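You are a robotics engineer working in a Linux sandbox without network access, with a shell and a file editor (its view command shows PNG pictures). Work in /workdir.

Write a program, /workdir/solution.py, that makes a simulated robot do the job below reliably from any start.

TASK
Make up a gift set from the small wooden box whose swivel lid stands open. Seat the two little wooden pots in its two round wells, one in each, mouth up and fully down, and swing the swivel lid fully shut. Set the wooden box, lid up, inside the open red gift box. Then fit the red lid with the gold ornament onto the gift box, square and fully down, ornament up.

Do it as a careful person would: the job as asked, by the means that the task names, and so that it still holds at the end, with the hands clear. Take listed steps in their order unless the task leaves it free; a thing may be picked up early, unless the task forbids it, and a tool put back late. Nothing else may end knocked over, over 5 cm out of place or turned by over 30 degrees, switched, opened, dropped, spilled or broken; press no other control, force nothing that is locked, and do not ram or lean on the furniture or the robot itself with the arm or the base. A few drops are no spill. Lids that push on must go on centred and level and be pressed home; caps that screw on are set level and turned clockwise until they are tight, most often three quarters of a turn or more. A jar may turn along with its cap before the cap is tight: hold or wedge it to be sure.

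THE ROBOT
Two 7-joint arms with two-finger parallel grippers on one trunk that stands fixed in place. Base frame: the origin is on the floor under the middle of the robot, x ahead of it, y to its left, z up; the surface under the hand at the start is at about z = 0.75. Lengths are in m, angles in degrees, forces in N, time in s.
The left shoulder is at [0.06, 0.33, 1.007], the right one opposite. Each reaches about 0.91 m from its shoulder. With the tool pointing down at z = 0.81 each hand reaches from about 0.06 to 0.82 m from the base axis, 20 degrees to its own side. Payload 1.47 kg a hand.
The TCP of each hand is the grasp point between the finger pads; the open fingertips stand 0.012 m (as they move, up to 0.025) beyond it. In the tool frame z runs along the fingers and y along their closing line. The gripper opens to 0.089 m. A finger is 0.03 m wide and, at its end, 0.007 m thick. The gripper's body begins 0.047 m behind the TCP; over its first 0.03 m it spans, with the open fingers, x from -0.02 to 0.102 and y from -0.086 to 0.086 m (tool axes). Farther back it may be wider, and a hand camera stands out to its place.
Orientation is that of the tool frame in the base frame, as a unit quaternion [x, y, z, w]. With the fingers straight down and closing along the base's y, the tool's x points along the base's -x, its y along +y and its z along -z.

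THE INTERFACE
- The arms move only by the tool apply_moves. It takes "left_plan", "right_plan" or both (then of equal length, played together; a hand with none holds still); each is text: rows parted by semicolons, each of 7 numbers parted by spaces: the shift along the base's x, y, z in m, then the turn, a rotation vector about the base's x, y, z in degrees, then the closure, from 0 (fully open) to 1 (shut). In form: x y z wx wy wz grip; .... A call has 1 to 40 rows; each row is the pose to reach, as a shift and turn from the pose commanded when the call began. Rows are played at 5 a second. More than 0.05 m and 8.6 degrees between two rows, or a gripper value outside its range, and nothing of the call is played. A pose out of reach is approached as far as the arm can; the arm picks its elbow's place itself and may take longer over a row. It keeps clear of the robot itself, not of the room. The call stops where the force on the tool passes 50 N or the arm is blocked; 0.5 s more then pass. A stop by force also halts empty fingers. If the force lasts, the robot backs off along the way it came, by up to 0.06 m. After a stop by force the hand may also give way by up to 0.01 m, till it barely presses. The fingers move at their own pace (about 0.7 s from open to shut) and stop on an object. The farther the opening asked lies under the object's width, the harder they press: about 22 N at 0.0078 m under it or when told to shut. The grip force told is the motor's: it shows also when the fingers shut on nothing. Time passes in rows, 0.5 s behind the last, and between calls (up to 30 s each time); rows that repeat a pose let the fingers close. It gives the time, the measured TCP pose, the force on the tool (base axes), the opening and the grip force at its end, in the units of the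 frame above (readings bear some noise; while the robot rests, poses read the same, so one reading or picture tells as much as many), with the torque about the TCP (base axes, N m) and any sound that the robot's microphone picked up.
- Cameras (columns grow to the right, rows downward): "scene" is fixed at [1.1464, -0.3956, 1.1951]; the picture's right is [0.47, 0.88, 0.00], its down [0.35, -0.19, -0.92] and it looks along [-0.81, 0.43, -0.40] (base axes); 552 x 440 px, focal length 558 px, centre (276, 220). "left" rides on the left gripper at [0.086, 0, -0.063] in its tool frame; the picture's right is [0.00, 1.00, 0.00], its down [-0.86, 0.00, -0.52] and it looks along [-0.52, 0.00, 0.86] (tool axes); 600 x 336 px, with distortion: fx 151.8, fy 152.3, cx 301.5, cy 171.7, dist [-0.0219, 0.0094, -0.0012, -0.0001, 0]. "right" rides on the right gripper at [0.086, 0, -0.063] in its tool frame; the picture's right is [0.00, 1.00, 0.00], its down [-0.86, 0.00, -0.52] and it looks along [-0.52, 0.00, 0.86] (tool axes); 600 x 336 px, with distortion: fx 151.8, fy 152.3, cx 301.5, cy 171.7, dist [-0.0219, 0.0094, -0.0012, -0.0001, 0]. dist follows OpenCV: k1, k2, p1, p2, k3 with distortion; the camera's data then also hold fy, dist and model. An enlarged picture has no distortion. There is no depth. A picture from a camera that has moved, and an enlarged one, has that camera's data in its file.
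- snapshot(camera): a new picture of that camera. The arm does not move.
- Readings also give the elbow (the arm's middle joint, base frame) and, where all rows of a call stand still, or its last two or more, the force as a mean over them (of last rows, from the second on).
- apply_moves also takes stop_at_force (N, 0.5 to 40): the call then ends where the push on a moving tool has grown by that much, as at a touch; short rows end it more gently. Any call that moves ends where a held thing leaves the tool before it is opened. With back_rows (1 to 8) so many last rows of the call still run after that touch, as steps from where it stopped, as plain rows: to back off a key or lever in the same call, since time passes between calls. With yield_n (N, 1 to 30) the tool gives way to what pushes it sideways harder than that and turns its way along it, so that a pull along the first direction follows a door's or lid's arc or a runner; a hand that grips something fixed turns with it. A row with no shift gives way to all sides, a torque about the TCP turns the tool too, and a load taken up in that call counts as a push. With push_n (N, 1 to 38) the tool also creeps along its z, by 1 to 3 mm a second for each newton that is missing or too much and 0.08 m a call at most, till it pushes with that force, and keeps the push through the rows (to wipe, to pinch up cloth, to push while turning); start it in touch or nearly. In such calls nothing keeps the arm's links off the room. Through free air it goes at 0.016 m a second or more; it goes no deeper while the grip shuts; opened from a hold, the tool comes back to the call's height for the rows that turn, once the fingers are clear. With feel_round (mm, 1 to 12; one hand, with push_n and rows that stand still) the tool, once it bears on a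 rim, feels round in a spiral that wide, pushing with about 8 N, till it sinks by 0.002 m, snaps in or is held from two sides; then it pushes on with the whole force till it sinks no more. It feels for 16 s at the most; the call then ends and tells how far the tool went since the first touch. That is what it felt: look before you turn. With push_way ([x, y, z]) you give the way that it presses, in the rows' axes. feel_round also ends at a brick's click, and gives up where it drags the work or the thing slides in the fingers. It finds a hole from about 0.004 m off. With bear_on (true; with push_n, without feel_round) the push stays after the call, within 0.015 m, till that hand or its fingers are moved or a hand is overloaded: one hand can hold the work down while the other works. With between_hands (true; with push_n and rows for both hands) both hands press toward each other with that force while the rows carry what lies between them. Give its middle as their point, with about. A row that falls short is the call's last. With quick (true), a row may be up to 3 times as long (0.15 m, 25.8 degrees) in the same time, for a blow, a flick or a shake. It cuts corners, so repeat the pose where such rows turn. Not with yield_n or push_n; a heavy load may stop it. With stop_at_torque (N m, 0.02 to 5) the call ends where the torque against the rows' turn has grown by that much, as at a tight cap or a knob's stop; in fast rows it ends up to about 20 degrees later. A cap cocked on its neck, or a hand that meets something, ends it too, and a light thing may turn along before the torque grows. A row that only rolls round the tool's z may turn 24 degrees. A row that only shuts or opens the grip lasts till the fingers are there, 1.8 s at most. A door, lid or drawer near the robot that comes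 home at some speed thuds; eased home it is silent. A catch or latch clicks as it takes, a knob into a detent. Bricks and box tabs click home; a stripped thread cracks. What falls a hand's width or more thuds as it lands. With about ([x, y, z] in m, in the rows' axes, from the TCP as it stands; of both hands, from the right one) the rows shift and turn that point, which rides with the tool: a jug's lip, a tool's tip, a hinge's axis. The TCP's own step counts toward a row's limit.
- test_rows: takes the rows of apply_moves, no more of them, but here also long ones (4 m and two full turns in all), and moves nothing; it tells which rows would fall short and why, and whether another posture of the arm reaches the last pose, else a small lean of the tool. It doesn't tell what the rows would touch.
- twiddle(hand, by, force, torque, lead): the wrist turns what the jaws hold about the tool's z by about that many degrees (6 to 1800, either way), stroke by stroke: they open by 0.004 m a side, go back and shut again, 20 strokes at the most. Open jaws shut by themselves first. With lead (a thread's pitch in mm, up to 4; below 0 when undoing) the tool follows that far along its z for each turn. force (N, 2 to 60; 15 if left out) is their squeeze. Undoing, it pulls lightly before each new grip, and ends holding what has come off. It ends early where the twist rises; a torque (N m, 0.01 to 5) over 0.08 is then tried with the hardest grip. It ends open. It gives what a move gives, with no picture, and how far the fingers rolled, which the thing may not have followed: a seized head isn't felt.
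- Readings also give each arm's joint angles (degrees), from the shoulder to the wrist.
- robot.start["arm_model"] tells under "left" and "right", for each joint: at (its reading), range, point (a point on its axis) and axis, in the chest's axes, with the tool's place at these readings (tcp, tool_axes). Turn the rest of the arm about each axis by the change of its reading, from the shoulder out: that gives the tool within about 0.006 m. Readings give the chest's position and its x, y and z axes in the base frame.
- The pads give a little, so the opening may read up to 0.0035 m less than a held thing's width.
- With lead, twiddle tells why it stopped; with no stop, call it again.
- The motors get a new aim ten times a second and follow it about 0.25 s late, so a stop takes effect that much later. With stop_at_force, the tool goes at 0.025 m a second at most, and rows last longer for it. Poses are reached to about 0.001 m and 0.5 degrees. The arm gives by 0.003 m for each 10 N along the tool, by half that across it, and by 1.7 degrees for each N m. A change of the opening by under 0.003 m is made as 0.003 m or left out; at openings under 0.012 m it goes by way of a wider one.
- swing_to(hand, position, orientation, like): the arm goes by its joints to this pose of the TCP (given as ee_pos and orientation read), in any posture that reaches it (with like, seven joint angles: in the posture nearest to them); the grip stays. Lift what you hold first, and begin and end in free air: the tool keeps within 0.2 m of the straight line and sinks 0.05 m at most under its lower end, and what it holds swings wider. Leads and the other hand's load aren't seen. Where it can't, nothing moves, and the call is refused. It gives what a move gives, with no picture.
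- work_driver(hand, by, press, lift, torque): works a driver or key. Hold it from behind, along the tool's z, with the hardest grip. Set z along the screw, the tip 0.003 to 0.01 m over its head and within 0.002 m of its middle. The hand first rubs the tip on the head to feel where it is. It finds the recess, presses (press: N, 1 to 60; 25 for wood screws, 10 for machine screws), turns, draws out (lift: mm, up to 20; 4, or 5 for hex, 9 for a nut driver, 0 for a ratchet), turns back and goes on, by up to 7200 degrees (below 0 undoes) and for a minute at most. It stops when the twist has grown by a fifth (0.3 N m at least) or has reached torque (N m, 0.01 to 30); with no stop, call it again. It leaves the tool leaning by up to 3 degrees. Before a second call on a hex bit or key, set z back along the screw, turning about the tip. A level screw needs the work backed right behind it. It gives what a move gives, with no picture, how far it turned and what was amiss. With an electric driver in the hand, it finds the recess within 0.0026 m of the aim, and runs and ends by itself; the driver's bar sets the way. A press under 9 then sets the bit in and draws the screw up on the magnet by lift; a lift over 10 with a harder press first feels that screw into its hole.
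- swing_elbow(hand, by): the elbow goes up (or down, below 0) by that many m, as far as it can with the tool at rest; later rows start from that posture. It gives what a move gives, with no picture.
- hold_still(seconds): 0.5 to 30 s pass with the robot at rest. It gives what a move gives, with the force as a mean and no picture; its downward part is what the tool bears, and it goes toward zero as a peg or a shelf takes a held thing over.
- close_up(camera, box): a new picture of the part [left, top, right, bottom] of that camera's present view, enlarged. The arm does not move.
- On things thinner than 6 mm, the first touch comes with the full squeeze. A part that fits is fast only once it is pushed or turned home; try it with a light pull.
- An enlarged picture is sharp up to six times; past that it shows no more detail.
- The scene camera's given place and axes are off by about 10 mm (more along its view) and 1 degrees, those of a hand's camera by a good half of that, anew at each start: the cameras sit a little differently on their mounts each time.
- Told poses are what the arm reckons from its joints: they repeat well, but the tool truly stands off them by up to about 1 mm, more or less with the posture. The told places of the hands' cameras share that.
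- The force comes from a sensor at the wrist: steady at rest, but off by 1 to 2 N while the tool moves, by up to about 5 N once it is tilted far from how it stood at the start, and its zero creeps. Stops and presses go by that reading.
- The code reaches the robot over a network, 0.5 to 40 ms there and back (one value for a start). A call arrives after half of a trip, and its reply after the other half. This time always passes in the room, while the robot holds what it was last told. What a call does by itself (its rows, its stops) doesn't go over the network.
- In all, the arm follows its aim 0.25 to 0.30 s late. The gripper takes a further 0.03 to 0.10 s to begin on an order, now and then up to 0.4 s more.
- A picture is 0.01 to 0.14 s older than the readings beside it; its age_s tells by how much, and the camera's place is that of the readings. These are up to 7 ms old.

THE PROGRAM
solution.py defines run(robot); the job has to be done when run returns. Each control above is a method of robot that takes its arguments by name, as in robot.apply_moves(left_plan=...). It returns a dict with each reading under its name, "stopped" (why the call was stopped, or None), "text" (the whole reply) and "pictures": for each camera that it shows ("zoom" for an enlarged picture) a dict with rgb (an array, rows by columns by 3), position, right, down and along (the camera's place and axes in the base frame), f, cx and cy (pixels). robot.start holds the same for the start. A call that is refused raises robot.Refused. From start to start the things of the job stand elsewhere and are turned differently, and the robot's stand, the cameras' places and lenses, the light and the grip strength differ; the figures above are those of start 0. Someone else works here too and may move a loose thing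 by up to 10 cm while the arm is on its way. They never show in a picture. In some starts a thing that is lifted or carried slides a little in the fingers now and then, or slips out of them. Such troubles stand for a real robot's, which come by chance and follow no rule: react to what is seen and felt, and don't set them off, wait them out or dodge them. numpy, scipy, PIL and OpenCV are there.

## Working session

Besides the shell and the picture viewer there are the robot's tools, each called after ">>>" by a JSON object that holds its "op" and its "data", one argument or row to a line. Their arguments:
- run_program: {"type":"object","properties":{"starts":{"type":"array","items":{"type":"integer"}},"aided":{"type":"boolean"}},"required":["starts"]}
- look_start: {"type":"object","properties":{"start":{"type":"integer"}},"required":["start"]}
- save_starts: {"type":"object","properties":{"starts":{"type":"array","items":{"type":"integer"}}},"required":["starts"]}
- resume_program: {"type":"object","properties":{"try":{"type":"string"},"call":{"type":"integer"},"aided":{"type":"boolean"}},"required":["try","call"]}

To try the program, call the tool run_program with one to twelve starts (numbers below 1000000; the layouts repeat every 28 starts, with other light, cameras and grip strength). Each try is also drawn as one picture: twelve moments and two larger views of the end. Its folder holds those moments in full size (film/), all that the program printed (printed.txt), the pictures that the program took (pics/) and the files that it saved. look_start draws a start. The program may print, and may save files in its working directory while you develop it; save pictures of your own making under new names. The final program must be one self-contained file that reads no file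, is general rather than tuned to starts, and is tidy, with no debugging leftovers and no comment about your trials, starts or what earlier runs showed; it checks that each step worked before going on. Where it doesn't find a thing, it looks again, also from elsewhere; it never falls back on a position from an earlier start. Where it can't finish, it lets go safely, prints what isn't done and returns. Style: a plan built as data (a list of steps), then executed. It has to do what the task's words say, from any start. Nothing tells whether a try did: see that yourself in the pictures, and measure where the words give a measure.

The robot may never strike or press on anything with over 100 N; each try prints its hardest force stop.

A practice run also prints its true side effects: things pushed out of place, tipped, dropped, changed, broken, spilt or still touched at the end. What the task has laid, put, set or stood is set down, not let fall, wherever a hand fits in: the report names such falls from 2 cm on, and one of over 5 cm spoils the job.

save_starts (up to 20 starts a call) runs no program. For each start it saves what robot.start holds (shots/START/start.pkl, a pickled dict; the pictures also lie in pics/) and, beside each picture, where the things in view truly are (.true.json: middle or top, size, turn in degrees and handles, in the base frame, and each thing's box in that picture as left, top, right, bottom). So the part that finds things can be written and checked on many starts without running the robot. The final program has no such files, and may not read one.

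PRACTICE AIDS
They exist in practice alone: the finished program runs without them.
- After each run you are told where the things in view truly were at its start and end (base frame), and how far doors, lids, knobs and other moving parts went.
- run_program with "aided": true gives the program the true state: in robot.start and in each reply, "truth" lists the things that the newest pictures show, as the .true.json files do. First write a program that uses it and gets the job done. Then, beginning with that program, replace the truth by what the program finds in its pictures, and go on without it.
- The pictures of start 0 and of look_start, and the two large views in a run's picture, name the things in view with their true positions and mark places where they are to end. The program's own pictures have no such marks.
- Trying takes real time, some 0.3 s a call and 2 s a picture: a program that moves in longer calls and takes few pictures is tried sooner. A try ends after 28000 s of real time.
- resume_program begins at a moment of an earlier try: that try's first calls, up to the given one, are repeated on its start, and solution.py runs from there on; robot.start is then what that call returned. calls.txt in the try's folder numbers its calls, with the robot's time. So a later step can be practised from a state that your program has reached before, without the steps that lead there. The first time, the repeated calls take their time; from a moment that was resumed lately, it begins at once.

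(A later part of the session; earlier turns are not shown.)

```bash
cd /workdir; wc -l dev/p*.py; cat dev/p1_head.py; cat dev/p4_arm.py
```

```text
  161 dev/p1_head.py
  345 dev/p2_vision.py
  234 dev/p3_search.py
  196 dev/p4_arm.py
  400 dev/p5_bench.py
  608 dev/p6_task.py
   71 dev/p7_plan.py
   78 dev/p9_debug.py
 2093 total
"""Makes up a gift set: two pots into the wooden box, its swivel lid shut, the
wooden box into the red gift box, and the red lid on top.

The hand cameras are calibrated on the gift box, and each thing is located by
fitting its outline to the edges in a picture just before it is handled.
Lengths are in m, angles in degrees, forces in N.
"""
from collections import Counter, namedtuple
from contextlib import suppress
from functools import lru_cache, partial
from itertools import islice, product

import cv2
import numpy as np
from scipy.spatial.transform import Rotation

# ---------------------------------------------------------------- the things
TABLE = 0.75
STOCK_HEIGHT = 0.17                             # parcels and bins at the back of the table
POT_RADIUS, POT_HEIGHT, POT_BULGE, POT_MOUTH = 0.0166, 0.017, 0.0077, 0.0097
CASE = np.array([0.099, 0.048, 0.026])          # the wooden box without its lid
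SWIVEL = np.array([0.099, 0.048, 0.0067])       # its swivel lid
PIN = np.array([-0.0450, -0.0193])              # the lid's pin, from the box's middle
WELLS, WELL_RADIUS, WELL_FLOOR = (-0.0228, 0.0228), 0.019, 0.0025
GIFT = np.array([0.165, 0.157, 0.040])          # the red gift box
GIFT_WALL, GIFT_FLOOR = 0.003, 0.004
COVER = np.array([0.173, 0.165, 0.0383])        # the red lid
COVER_SHEET, KNOB_WIDTH = 0.004, 0.024

# ----------------------------------------------------------------- the robot
OPENING = 0.0888
SHOULDER = {"left": np.array([0.06, 0.33, 1.007]), "right": np.array([0.06, -0.33, 1.007])}
SIDE = {"left": 1, "right": -1}
ARM_LENGTH, WRIST_BACK, WRIST_UP = 0.645, 0.076, 0.247
UP = np.array([0.0, 0.0, 1.0])


class Trouble(Exception):
    """A step did not go as it should have."""


class NoWay(Trouble):
    """This hand cannot get at a thing, though the other one may."""


# ------------------------------------------------------------------ geometry
def wrap(angle, period=360.0):
    return (angle + period / 2) % period - period / 2


def heading(angle):
    return np.array([np.cos(np.radians(angle)), np.sin(np.radians(angle))])


def about_z(angle):
    c, s = heading(angle)
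    return np.array([[c, -s, 0.0], [s, c, 0.0], [0.0, 0.0, 1.0]])


def turn(vector):
    return cv2.Rodrigues(np.radians(np.asarray(vector, float)))[0]


def turn_vector(matrix):
    return Rotation.from_matrix(matrix).as_rotvec(degrees=True)


def yaw_of(axes):
    """The turn about the vertical of a thing or of a downward tool."""
    return np.degrees(np.arctan2(-axes[0, 1], axes[1, 1]))


def downward(yaw, lean=0.0, roll=0.0):
    """Tool axes with the fingers down, closing along y at yaw 0.

    A lean raises the camera, a roll raises one finger.
    """
    return about_z(yaw) @ turn([roll, 0, 0]) @ turn([0, 180 + lean, 0])


def unit(vectors):
    return vectors / np.maximum(np.linalg.norm(vectors, axis=-1, keepdims=True), 1e-12)


def distance(a, b):
    return float(np.hypot(a[0] - b[0], a[1] - b[1]))


def above(place, height):
    return np.array([place[0], place[1], height])


def circle(count):
    angles = np.arange(count) * 2 * np.pi / count
    return np.stack([np.cos(angles), np.sin(angles), 0 * angles], 1)


def fingertip(width):
    """How far the fingertips stand beyond the TCP: they swing on links."""
    return np.sqrt(0.055 ** 2 - (0.0355 - (OPENING - width) / 2) ** 2) - 0.030


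class Block(namedtuple("Block", "centre axes half")):
    """A cuboid."""

    def local(self, points):
        return (points - self.centre) @ self.axes

    def world(self, points):
        return self.centre + np.asarray(points) @ self.axes.T

    def grown(self, by):
        return self._replace(half=self.half + by)

    def gap(self, points):
        """Signed distance of points from the surface."""
        excess = np.abs(self.local(points)) - self.half
        return np.linalg.norm(np.maximum(excess, 0), axis=-1) + np.minimum(excess.max(-1), 0)

    def hides(self, eye, points):
        start = self.local(eye)
        way = self.local(points) - start + 1e-12
        a, b = (-self.half - start) / way, (self.half - start) / way
        enter, leave = np.minimum(a, b).max(-1), np.maximum(a, b).min(-1)
        return (enter < leave) & (enter < 1) & (leave > 0)

    def skin(self, pitch):
        """Points spread over the surface."""
        ticks = [np.linspace(-1, 1, int(2 * h / pitch) + 2) for h in self.half]
        grid = np.stack(np.meshgrid(*ticks), -1).reshape(-1, 3)
        return self.world(grid[np.abs(grid).max(1) == 1] * self.half)


def hand_blocks(position, axes, width):
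    """The gripper as cuboids: pads, fingers and links, then its body and camera."""
    tip, half = fingertip(width), width / 2
    finger = [((-0.015, half, tip - 0.042), (0.015, half + 0.007, tip)),
              ((-0.011, half, tip - 0.065), (0.011, half + 0.017, tip - 0.013)),
              ((-0.018, half, -0.070), (0.018, half + 0.045, tip - 0.055))]
    spans = [np.array(span) * (1, side, 1) for span in finger for side in (1, -1)]
    spans += [np.array([(-0.040, -0.062, -0.160), (0.040, 0.062, -0.052)]),
              np.array([(-0.062, -0.025, -0.150), (-0.040, 0.025, -0.080)]),
              np.array([(0.070, -0.025, -0.100), (0.112, 0.025, -0.047)])]
    return [Block(position + axes @ s.mean(0), axes, np.abs(s[1] - s[0]) / 2) for s in spans]


@lru_cache(maxsize=None)
def hand_skin(width):
    """Points on the gripper, in its tool frame."""
    blocks = hand_blocks(np.zeros(3), np.eye(3), width)
    return np.vstack([block.skin(0.008 if i < 4 else 0.03) for i, block in enumerate(blocks)])


def skin(blocks, pitch=0.012):
    return np.vstack([block.skin(pitch) for block in blocks])


def clearance(points, blocks):
    return min(block.gap(points).min() for block in blocks)


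# ------------------------------------------------------------------ the arms
# What a hand holds: its name, its width between the pads, its cuboids in the tool frame.
Load = namedtuple("Load", "name width blocks")


class Arm:
    """One arm with its gripper and camera."""

    def __init__(self, robot, name):
        self.robot, self.name, self.side = robot, name, SIDE[name]
        self.mount, self.calibrated, self.droop = np.zeros(6), False, 0.0
        self.opening, self.parked, self.pressing = OPENING, False, False
        self.load = self.taken_from = None
        self.read(robot.start)
        self.aim, self.aim_axes = self.position, self.axes

    def read(self, reply):
        self.position = np.array(reply[self.name + "_ee_pos"]) - UP * self.droop
        self.axes = Rotation.from_quat(reply[self.name + "_orientation"]).as_matrix()
        self.width = reply[self.name + "_width"]
        self.joints = reply[self.name + "_joint angles"]

    @property
    def yaw(self):
        return yaw_of(self.aim_axes)

    def bearing(self, place):
        way = place[:2] - SHOULDER[self.name][:2]
        return np.degrees(np.arctan2(way[1], way[0]))

    def wrist(self, place, yaw):
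        """The last joint's angle from 0 to 360, with the elbow up and the fingers down."""
        return (self.side * (yaw - self.bearing(place))) % 360

    def spare_reach(self, place):
        rise = place[2] + WRIST_UP - SHOULDER[self.name][2]
        return (np.sqrt(ARM_LENGTH ** 2 - rise ** 2) + WRIST_BACK
                - distance(place, SHOULDER[self.name]))

    def within_reach(self, place, spare=0.0):
        """The place, or the nearest one as high that the hand reaches."""
        short = min(self.spare_reach(place) - spare, 0)
        return above(place[:2] + short * heading(self.bearing(place)), place[2])

    def reaches(self, place, yaw, lean=0.0, roll=0.0):
        if lean or roll:
            place = place - WRIST_UP * (downward(yaw, lean, roll)[:, 2] + UP)
        return self.spare_reach(place) > 0 and 20 <= self.wrist(place, yaw) <= 340

    def play(self, poses, **options):
        """Plays tool poses as rows; tells whether they all ran without a stop."""
        pressed, self.pressing, self.parked = self.pressing, "push_n" in options, False
        for first in range(0, len(poses), 24):
            part = poses[first:first + 24]
            rows = [[*(position - self.aim), *turn_vector(axes @ self.aim_axes.T),
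                     1 - self.opening / OPENING] for position, axes in part]
            plan = "; ".join(" ".join(f"{value:.5f}" for value in row) for row in rows)
            reply = self.robot.apply_moves(**{self.name + "_plan": plan}, **options)
            self.read(reply)
            # The arm scatters round its commanded pose, which is tracked by averaging.
            miss, twist = self.position - part[-1][0], turn_vector(self.axes @ part[-1][1].T)
            short = np.linalg.norm(miss) > 0.008 or np.linalg.norm(twist) > 3
            gain = 1.0 if short or reply["stopped"] or np.linalg.norm(miss) > 0.0013 else 0.3
            self.aim, self.aim_axes = part[-1][0] + gain * miss, turn(gain * twist) @ part[-1][1]
            self.check_load(settle=bool(reply["stopped"]))
            if reply["stopped"]:
                return False
            if short and not (pressed or self.pressing):
                raise Trouble(f"the {self.name} hand fell short of its aim")
            self.pressing = self.pressing or (bool(options) and np.linalg.norm(miss) > 0.003)
        return True

    def check_load(self, settle):
        if self.load and settle:
            self.read(self.robot.hold_still(seconds=0.5))
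        if self.load and self.width < self.load.width - 0.005:
            name, self.load = self.load.name, None
            raise Trouble(f"the {name} slipped out of the fingers")

    def line(self, position, axes, step):
        shift = position - self.aim
        twist = np.zeros(3) if axes is None else turn_vector(axes @ self.aim_axes.T)
        count = int(max(np.linalg.norm(shift) / step, np.linalg.norm(twist) / 6)) + 1
        return [(self.aim + t * shift, turn(t * twist) @ self.aim_axes)
                for t in np.arange(1, count + 1) / count]

    def follow(self, poses):
        if not self.play(poses):
            raise Trouble(f"the {self.name} hand was stopped on its way")

    def move(self, position, axes=None, step=0.02):
        self.follow(self.line(position, axes, step))

    def feel(self, position, axes=None, step=0.004, force=4):
        """Moves gently towards a pose; tells whether a touch ended the move."""
        return not self.play(self.line(position, axes, step), stop_at_force=force)

    def gauge(self, surface):
        """Finds how far the hand droops under its told pose, by touching a surface just below."""
        place, contact = self.aim, surface + fingertip(self.width)
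        if self.feel(above(place, contact - 0.006), step=0.002, force=3):
            error = self.position[2] - contact
            self.droop, self.aim = self.droop + error, self.aim - UP * error
        self.move(place)

    def rise(self, height):
        if self.aim[2] < height - 0.003:
            self.move(self.within_reach(above(self.aim, height)), step=0.012 if self.load else 0.02)

    def set_opening(self, opening):
        if opening != self.opening:
            self.opening = opening
            self.play([(self.aim, self.aim_axes)] * 2)

    def pinch(self, name, width):
        self.set_opening(width - 0.010)
        if abs(self.width - width) > 0.003:
            self.set_opening(min(max(self.width, width) + 0.010, OPENING))
            raise Trouble(f"the fingers did not close on the {name}")

    def pick_up(self, name, width, blocks):
        self.pinch(name, width)
        self.hold(name, width, blocks)
        self.taken_from = blocks[0].centre
        height = max(self.carry_height(), self.aim[2] + 0.008)
        self.move(self.within_reach(above(self.aim, height)), downward(self.yaw), step=0.012)

    def hold(self, name, width, blocks):
        """Notes how a thing sits in the hand."""
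        self.load = Load(name, width, [
            Block((b.centre - self.position) @ self.axes, self.axes.T @ b.axes, b.half)
            for b in blocks])

    def holds(self, name):
        return bool(self.load) and self.load.name == name

    def held(self):
        return [Block(self.position + self.axes @ b.centre, self.axes @ b.axes, b.half)
                for b in (self.load.blocks if self.load else [])]

    def carry_height(self):
        """The TCP's height at which the load clears the things, even if it sags in the fingers."""
        sag = 0.007 if self.holds(NAMES[Pot]) else 0.024
        return TABLE + GIFT[2] + sag + skin(self.load.blocks, 1.0)[:, 2].max()

    def pose_for(self, block):
        """The tool pose that brings the first cuboid of the load onto this one."""
        axes = block.axes @ self.load.blocks[0].axes.T
        return block.centre - axes @ self.load.blocks[0].centre, axes

    def release(self, by=0.010):
        width, self.load = self.width, None
        self.set_opening(width + 0.0015)
        self.set_opening(width + by)

    def swing(self, place, wrist):
        """Goes by the joints to a high place, or as near as it reaches, with the elbow up."""
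        for _ in range(4):
            with suppress(Trouble):  # At a joint's limit the hand rises only a part of the way.
                self.rise(HIGH)
        place, bearing = self.within_reach(place, 0.03), self.bearing(place)
        axes = downward(bearing + self.side * wrist)
        self.parked = False
        self.read(self.robot.swing_to(
            hand=self.name, position=place.tolist(),
            orientation=Rotation.from_matrix(axes).as_quat().tolist(),
            like=[float(-self.side * bearing), 15, 0, 100, 0, 60, float(wrist - 180)]))
        self.aim, self.aim_axes = self.position, self.axes

    def park(self):
        if not self.parked:
            self.swing((0.33, 0.52 * self.side, 1.02), 60)
            self.parked = True

    def view(self, picture):
        fingers = hand_blocks(self.position, self.axes, self.width)[:6]
        margin = 0.0015 if self.calibrated else 0.006
        return View(picture, self.mount, [block.grown(margin) for block in fingers])

    def snapshot(self):
        return self.view(self.robot.snapshot(camera=self.name)["pictures"][self.name])

    def close_up(self, blocks, margin):
        """An enlarged picture that takes in these cuboids."""
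        lens = self.robot.start["pictures"][self.name]
        began = Rotation.from_quat(self.robot.start[self.name + "_orientation"]).as_matrix()
        corners = (skin([block.grown(margin) for block in blocks], 1.0) - self.position) @ self.axes
        pixels = View(lens, self.mount).project(
            self.robot.start[self.name + "_ee_pos"] + corners @ began.T)
        size = np.array(lens["rgb"].shape[1::-1])
        low = np.clip(pixels.min(0), 0, size - 60)
        high = np.clip(pixels.max(0), low + 60, size)
        reply = self.robot.close_up(camera=self.name, box=[int(v) for v in (*low, *high)])
        return self.view(reply["pictures"]["zoom"])
```

```bash
cd /workdir; cat dev/p5_bench.py
```

```text
# ----------------------------------------------------------------- the bench
# Heights of the TCP at which the hand, or the hand with the red lid, clears the things,
# and at which it may swing by its joints.
CRUISE, COVER_CRUISE, HIGH = TABLE + 0.095, TABLE + 0.128, TABLE + 0.17


class Bench:
    """The two arms and what has been seen of the table."""

    def __init__(self, robot):
        self.robot = robot
        self.left, self.right = Arm(robot, "left"), Arm(robot, "right")
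        self.front, self.back = WORK_AREA[:, 0]
        self.gift = self.cover = self.case = self.leaning_case = None
        self.pots, self.seated = [], set()
        self.case_set_down = self.sought_under_lid = False

    def take_arm(self, name, swapped=False):
        """The arm of that name, or its fellow if swapped, with the other one out of its way."""
        arm, other = (self.left, self.right)[::-SIDE[name] if swapped else SIDE[name]]
        other.park()
        return arm

    def has_pot(self, index):
        return index in self.seated

    def lacks_pot(self):
        return len(self.pots) + len(self.seated) < 2

    def is_shut(self):
        return self.case[4] < 3

    def is_packed(self):
        return self.case_set_down and self.case[2] == TABLE + GIFT_FLOOR

    def is_covered(self):
        return (self.cover is not None and distance(self.cover, self.gift) < 0.02
                and abs(self.cover[2] - TABLE - GIFT[2] - COVER_SHEET) < 0.0025)

    def gift_walls(self):
        gift = Gift.blocks(self.gift)[0]
        walls = []
        for axis, side in product((0, 1), (1, -1)):
            inset = np.eye(3)[axis] * (gift.half[axis] - GIFT_WALL / 2)
            walls.append(Block(gift.world(side * inset), gift.axes, gift.half - inset))
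        return walls

    def obstacles(self, *without):
        """The cuboids of the stock and of each thing whose pose is not among those given."""
        blocks = [Block(np.array([self.back + 0.3, 0, TABLE]), np.eye(3),
                        np.array([0.3, 2.0, STOCK_HEIGHT]))]
        things = [(Gift, self.gift), (Cover, self.cover), (Case, self.case)]
        for shape, pose in things + [(Pot, pot) for pot in self.pots]:
            if pose is not None and not any(pose is other for other in without):
                blocks += self.gift_walls() if shape is Gift else shape.blocks(pose)
        return blocks

    def screens(self, arm, *without):
        return [block.grown(0.002) for block in self.obstacles(*without)[1:] + arm.held()]

    def in_gift(self, place):
        return Gift.blocks(self.gift)[0].gap(above(place, TABLE + GIFT[2] / 2)) < 0

    def travel(self, arm, position, yaw, opening=None):
        """Goes over the things to a pose, within the wrist's range and clear of the stock."""
        arm.rise(min(position[2], COVER_CRUISE))
        arm.opening = arm.opening if opening is None else opening
        start, start_yaw = arm.aim, arm.yaw
        roll = arm.wrist(position, yaw) - (arm.joints[6] + 180)
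        expected = arm.bearing(position) - arm.bearing(start) + arm.side * roll
        spin = expected + wrap(yaw - start_yaw - expected)
        lean = turn_vector(arm.aim_axes @ downward(start_yaw).T)
        body = np.vstack([hand_skin(arm.opening), *(
            block.skin(0.05) for block in (arm.load.blocks if arm.load else []))])

        def pose(t):
            return (start + t * (position - start),
                    turn((1 - t) * lean) @ downward(start_yaw + t * spin))

        def extent(place, axes):
            points = place + body @ axes.T
            return (points[:, 0] - np.maximum(points[:, 2] - TABLE - STOCK_HEIGHT, 0)).max()

        limit = max(self.back - 0.012, extent(*pose(0)), extent(*pose(1)))
        count = int(max(np.linalg.norm(position - start) / 0.03, abs(spin) / 7.2,
                        np.linalg.norm(lean) / 2)) + 1
        poses = [pose(t) for t in np.arange(1, count + 1) / count]
        arm.follow([(place - (max(extent(place, axes) - limit, 0), 0, 0), axes)
                    for place, axes in poses])

    def lookouts(self, arm):
        """Places and wrist angles to look at the table from, in rounds."""
        rows = {"right": (0.06, -0.18, -0.42), "left": (0.06, 0.32)}[arm.name]
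        near = max(self.front, 0.37)
        for x, z, yaw, shift in ((0.11, 0.97, 0, 0), (0.22, 0.93, 100, 0.07),
                                 (0.06, 0.92, 60, -0.07)):
            places = [np.array([near + x, y + shift, z]) for y in rows]
            yield [(place, np.clip(wrap(arm.wrist(place, arm.side * yaw)), 20, 180))
                   for place in places]

    def overviews(self, arm):
        """Yields a growing list of wide pictures, each time with some from new places."""
        views = []
        for lookouts in self.lookouts(arm):
            for place, wrist in lookouts:
                arm.swing(place, wrist)
                arm.set_opening(OPENING)
                views.append(arm.snapshot())
            yield views

    def look_at_case(self, arm, view=None, free=(0, 1, 3, 4)):
        """Measures the wooden box anew, seeking it nearby if it has been moved."""
        screens = self.screens(arm, self.case)
        view = view or arm.close_up(Case.blocks(self.case), 0.015)
        found = (fit_case(view, self.case, 0.007, screens, free)
                 or search_case(arm.snapshot(), around(self.case, 0.22), screens, self.case[2]))
        self.case = pose_found(Case, found)

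    def look_at_gift(self, arm, view=None):
        self.gift = self.look_at_red(arm, Gift, self.gift, view)

    def look_at_cover(self, arm):
        self.cover = self.look_at_red(arm, Cover, self.cover)

    def look_at_red(self, arm, shape, pose, view=None):
        """Measures a red thing anew, seeking it nearby unless the lid blocks the camera."""
        screens = self.screens(arm, pose)
        view = view or arm.close_up(shape.blocks(pose), 0.015)
        if arm.holds(NAMES[Cover]):
            return pose_found(shape, fit_red(view, shape, pose, (0.004, 0.010), screens, [0]))
        return pose_found(shape, fit_red(view, shape, pose, (0.004, 0.014), screens)
                          or search_red(arm.snapshot(), shape, around(pose, 0.25), screens))

    def look_at_pot(self, arm):
        """Measures the first loose pot anew, seeking it nearby if it has been moved."""
        pot = self.pots[0]
        screens, foot = self.screens(arm, pot), Pot.foot(pot)
        found = (fit_pot(arm.close_up(Pot.blocks(pot), 0.02), pot, foot, 0.007, screens)
                 or next(iter(search_pots(arm.snapshot(), around(pot, 0.14), screens, foot)), None))
        self.pots[0] = pose_found(Pot, found)


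def pose_found(shape, found):
    if not found:
        raise Trouble(f"the {NAMES[shape]} is not where it was")
    return found.pose


def best_of(views, search):
    """The pose of the best find in several pictures; one seen from nearby counts more."""
    finds = [(view, search(view)) for view in views]
    rated = [(merit(found) / np.linalg.norm(found.pose[:3] - view.eye), found.pose)
             for view, found in finds if found]
    return max(rated, key=lambda pair: pair[0], default=(0, None))[1]


# ------------------------------------------------------------------ planning
class Station(namedtuple("Station", "place yaw lean roll", defaults=(0.0, 0.0))):
    """A pose of the tool. A way to do something is a list of stations."""

    @property
    def axes(self):
        return downward(self.yaw, self.lean, self.roll)

    @classmethod
    def of(cls, position, axes):
        return cls(position, yaw_of(axes), np.degrees(np.arcsin(axes[2, 0])))


GAPE = 0.014        # how much wider than a thing the fingers are on their way down to it
LEAST_ROOM, AMPLE_ROOM = 0.003, 0.012
NEAREST_LEAN = 0.31  # with more reach to spare than this, the wrist cannot lean the hand back


def best_way(arm, options, opening, obstacles, near_wrist=None):
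    """Among (way, cost) options, a roomy way that turns the wrist little, or None."""
    near_wrist = arm.joints[6] + 180 if near_wrist is None else near_wrist
    ranked = sorted((cost + abs(arm.wrist(way[0].place, way[0].yaw) - near_wrist) / 360, i)
                    for i, (way, cost) in enumerate(options)
                    if all(arm.reaches(above(place, CRUISE), *posture) for place, *posture in way))
    best, lowest = None, np.inf
    for cost, i in ranked:
        if cost >= lowest:
            break
        way = options[i][0]
        room = clearance(np.vstack([stop.place + hand_skin(opening) @ stop.axes.T for stop in way]),
                         obstacles)
        cost += 2 * max(1 - room / AMPLE_ROOM, 0)
        if room > LEAST_ROOM and cost < lowest:
            best, lowest = way, cost
    return best


def way_over(bench, arm, pose):
    """A hover over a thing or just before it, lined up with it if that can be."""
    place = arm.within_reach(np.array([min(pose[0], bench.back - 0.10), pose[1], CRUISE]), 0.002)
    options = [([Station(place, pose[3] + twist)], abs(wrap(twist, 180)) / 30)
               for twist in range(0, 360, 15)]
    return best_way(arm, options, OPENING, bench.obstacles())


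def pot_width(pot):
    """A pot is gripped across its belly, or by its flat faces if it stands on edge."""
    return POT_HEIGHT if pot[4] == 90 else 2 * POT_RADIUS


def way_to_pot(arm, pot, obstacles, near_wrist=None):
    """A grip just under a pot's middle, from where it can be lifted straight up."""
    if clearance(skin(Pot.blocks(pot)) + UP * 0.02, obstacles) < LEAST_ROOM:
        return None
    place = pot[:3] + UP * (fingertip(pot_width(pot)) - 0.0045)
    yaws = pot[3] + np.array([90, 270]) if pot[4] == 90 else range(0, 360, 10)
    options = [([Station(place + about_z(yaw) @ (aside, 0, 0), yaw)], 400 * abs(aside))
               for yaw, aside in product(yaws, (0, -0.005, 0.005))]
    return best_way(arm, options, pot_width(pot) + GAPE, obstacles, near_wrist)


def way_to_topple(arm, pot, obstacles):
    """A push with the shut fingers on the mouth's side of a pot that stands on edge."""
    height = Pot.foot(pot) + 0.022 + fingertip(0)
    places = [above(pot[:2] + offset * heading(pot[3]), height) for offset in (0.032, 0.0)]
    return best_way(arm, [([Station(place, pot[3] + half) for place in places], 0)
                          for half in (0, 180)], 0.0, obstacles)


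def corner_grip(place, yaw, lean, width=2 * POT_RADIUS):
    """The station at which the lower corners of the leaning fingers hold a thing at that place."""
    corner = np.array([-0.009, 0, fingertip(width) - 0.0035])
    return Station(place - downward(yaw, lean) @ corner, yaw, lean)


def way_to_upend(arm, pot, obstacles):
    """A grip with the leaning fingers, and a quarter turn onto the pot's edge.

    The wrist comes straight on the way, so the hand leans in the arm's plane or well off it.
    """
    options = [([corner_grip(above(pot, Pot.foot(pot) + height), yaw, lean)
                 for height, lean in ((POT_HEIGHT / 2, 58), (0.03, 58), (0.03, 28), (0.03, -2),
                                      (0.03, -32), (POT_RADIUS, -32))], 0)
               for yaw in arm.bearing(pot) + 180 + np.array([0, -32, 32, -45, 45])]
    mid_reach = 0.14 < arm.spare_reach(above(pot, CRUISE)) < NEAREST_LEAN
    return best_way(arm, options, 2 * POT_RADIUS + GAPE, obstacles, 180) if mid_reach else None


def way_to_well(arm, case, index, obstacles):
    """The fingers just over the box's top on either side of a well."""
    place = Case.well(case, index) + UP * (0.001 + fingertip(2 * POT_RADIUS))
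    aside = arm.load.blocks[0].centre * (1, 0, 0) if arm.holds(NAMES[Pot]) else np.zeros(3)
    options = [([Station(place - downward(case[3] + twist) @ aside, case[3] + twist)],
                abs(wrap(twist, 180)) / 300) for twist in range(0, 360, 10)]
    return best_way(arm, options, 0.040, obstacles + Case.blocks(case)[1:])


def way_to_case(arm, case, obstacles, near_wrist=None):
    """A grip across the wooden box, near its middle."""
    height = case[2] + 0.009 + fingertip(CASE[1])
    options = [([Station(above(case[:2] + along * heading(case[3]), height), case[3] + half)],
                30 * abs(along)) for along, half in product((0, -0.01, 0.01, 0.02), (0, 180))]
    lid = Case.blocks(case)[1:] if case[4] > 5 else []
    return best_way(arm, options, CASE[1] + GAPE, obstacles + lid, near_wrist)


def way_to_leaning_case(arm, body, opening, obstacles):
    """A grip across the wooden box with the hand slanted as it is, from a hover over its lid."""
    options = []
    for along, height, half in product((0, -0.01, 0.01, -0.02, 0.02), (0.009, 0.014), (0, 180)):
        axes = body.axes @ downward(half)
        lean, roll = np.degrees([np.arctan2(axes[2, 0], -axes[2, 2]), np.arcsin(axes[2, 1])])
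        grip = height - CASE[2] / 2 + fingertip(CASE[1])
        options.append(([Station(body.world((along, 0, grip + gap)), yaw_of(axes), lean, roll)
                         for gap in (0.045, 0)], 30 * (abs(along) + height)))
    table = Block(above(body.centre, 0), np.eye(3), np.full(3, TABLE))
    return best_way(arm, options, opening, [*obstacles, table], 180)


def way_to_shut(arm, case, obstacles):
    """A grip across the swivel lid, just over the box's top, and its arc to past the stop."""
    angles = np.linspace(case[4], -7, int(abs(case[4]) / 7) + 3)
    swept = [Case.blocks(np.array([*case[:4], angle]))[1] for angle in angles]
    if clearance(skin(swept), obstacles) < LEAST_ROOM:
        return None
    pin = above(Case.pin(case), case[2] + CASE[2] + 0.003 + fingertip(SWIVEL[1]))
    options = [([Station(pin + about_z(yaw) @ (lever, -PIN[1], 0), yaw + half)
                 for yaw in case[3] + angles], 30 * abs(lever - 0.035))
               for lever, half in product((0.035, 0.025, 0.05), (0, 180))]
    return best_way(arm, options, SWIVEL[1] + GAPE, obstacles)


def way_to_stand(arm, block, obstacles):
    """The pose in which the hand lets go of its load with its first cuboid on this one."""
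    way = [Station.of(*arm.pose_for(block))]
    return best_way(arm, [(way, 0)], arm.load.width + GAPE, obstacles)


def entry_side(bench, arm):
    """The outward normal of the gift box's wall that the load crosses, never the stock's side."""
    sides = [heading(bench.gift[3] + twist) for twist in (0, 90, 180, 270)]
    return max((side for side in sides if side[0] < 0.2),
               key=lambda side: side @ (arm.taken_from[:2] - bench.gift[:2]))


def way_into_gift(bench, arm):
    """Where the held wooden box goes: square in the gift box, as near its middle as can be."""
    gift, walls, options = Gift.blocks(bench.gift)[0], bench.gift_walls(), []
    ticks, side = np.arange(-0.024, 0.025, 0.004), entry_side(bench, arm)
    for dx, dy, twist in product(ticks, ticks, (0, 90, 180, 270)):
        centre = above(gift.world((dx, dy, 0)), TABLE + GIFT_FLOOR + CASE[2] / 2)
        body = Block(centre, about_z(bench.gift[3] + twist), CASE / 2)
        if clearance(body.skin(1.0), walls) > 0.006:
            sideways = abs(body.axes[:2, 1] @ side)
            options.append(([Station.of(*arm.pose_for(body))], 20 * np.hypot(dx, dy) + sideways))
    return best_way(arm, options, CASE[1] + 0.010, bench.obstacles(bench.case))


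def covering_yaw(arm, gift):
    """The tool's yaw over the gift box: lined up with it, the camera towards the other arm."""
    return 90 * arm.side + wrap(gift[3] - 90 * arm.side, 90)


def way_to_cover(bench, arm):
    """A grip on the ornament's knob, leaning as the lid does."""
    normal, final_yaw = Cover.blocks(bench.cover)[0].axes[:, 2], covering_yaw(arm, bench.gift)
    options = []
    for half, twist in product((0, 180), range(-30, 31, 15)):
        yaw = bench.cover[3] + final_yaw - bench.gift[3] + half + twist
        ahead, across, _ = normal @ about_z(yaw)
        place = bench.cover[:3] + normal * (0.002 + fingertip(KNOB_WIDTH) + 0.026 * abs(across))
        options.append(([Station(place, yaw, np.degrees(np.arcsin(ahead)))], abs(twist) / 30))
    return best_way(arm, options, KNOB_WIDTH + GAPE, bench.obstacles(bench.cover),
                    arm.wrist(bench.gift, final_yaw))


def is_workable(bench, arm, case, margin=0.0):
    """Whether all that is left to do with the wooden box can be done where it stands."""
    others, fixed = ([block.grown(margin) for block in bench.obstacles(bench.case, *pots)]
                     for pots in ([], bench.pots))

    def ways():
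        for pot in bench.pots:
            if way_to_pot(arm, pot, fixed[:1]):
                yield way_to_pot(arm, pot, fixed[:1] + [b.grown(margin) for b in Case.blocks(case)])
        for index in {0, 1} - bench.seated:
            yield way_to_well(arm, case, index, others)
        # The box may turn along a little as its lid is swung shut.
        for twist in (0, -case[4] / 10):
            centre = Case.pin(case) - about_z(case[3] + twist)[:2, :2] @ PIN
            yield way_to_case(arm, np.array([*centre, case[2], case[3] + twist, 0]), fixed)
        yield way_to_shut(arm, case, fixed)

    return all(ways())


def free_places(bench, shape, pose, twists=(0,)):
    """Yields poses on the table with room all round for a thing, the nearest first."""
    obstacles = bench.obstacles(pose) + Gift.blocks(bench.gift)
    ticks = np.arange(-0.30, 0.301, 0.02)
    shifts = sorted(product(ticks, ticks, twists),
                    key=lambda s: np.hypot(*s[:2]) + abs(s[2]) / 1500)
    for dx, dy, twist in shifts:
        spot = pose + np.array([dx, dy, 0, twist, 0, 0])[:len(pose)]
        blocks = shape.blocks(spot)
        on_table = (skin(blocks[:1], 1.0)[:, 0].min() > bench.front + 0.01
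                    and -0.55 < spot[1] < max(pose[1], 0.3) + 0.001)
        if on_table and clearance(skin(blocks), obstacles) > AMPLE_ROOM:
            yield spot


def way_to_draw(bench, arm, shape, pose, width):
    """A leaning grip of that width, or with none a press from above, and a pull into the open."""
    obstacles, body = bench.obstacles(pose) + Gift.blocks(bench.gift), skin(shape.blocks(pose))
    top = above(pose, body[np.linalg.norm(body[:, :2] - pose[:2], axis=1) < 0.009, 2].max())
    postures = [(yaw, 0) for yaw in range(0, 360, 30) if not width]
    if arm.spare_reach(above(pose, CRUISE)) < NEAREST_LEAN:
        yaws = pose[3] + np.array([0, 180]) if width == CASE[1] else range(0, 360, 10)
        postures += [(yaw, lean) for yaw, lean in product(yaws, (25, 40, 58))
                     if abs(arm.wrist(pose, yaw) - 180) < 33]

    def station(shift, yaw, lean):
        if width:
            return corner_grip(shape.blocks(pose)[0].centre + shift, yaw, lean, width)
        tip = downward(yaw, lean) @ (-0.015 * bool(lean), 0, fingertip(0))
        return Station(top + shift - tip, yaw, lean)

    def is_open(spot):
        path = np.vstack([body + t * (spot - pose)[:3] for t in np.linspace(0.2, 1, 5)])
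        return (spot[0] < bench.back - 0.125 and arm.spare_reach(above(spot, COVER_CRUISE)) > 0.03
                and distance(spot, pose) > 0.03 and clearance(path, obstacles) > -0.002
                and clearance(path[-len(body):], obstacles) > 0.025)

    for spot in islice(filter(is_open, free_places(bench, shape, pose)), 12):
        shift, lift = (spot - pose)[:3], UP * 0.005
        shifts = 0, lift, shift / 2 + lift, shift + lift, shift
        options = [([station(by, yaw, lean) for by in shifts], lean / 100)
                   for yaw, lean in postures]
        way = best_way(arm, options, width + GAPE if width else 0.0, obstacles, 180)
        if way:
            return way
    return None
```

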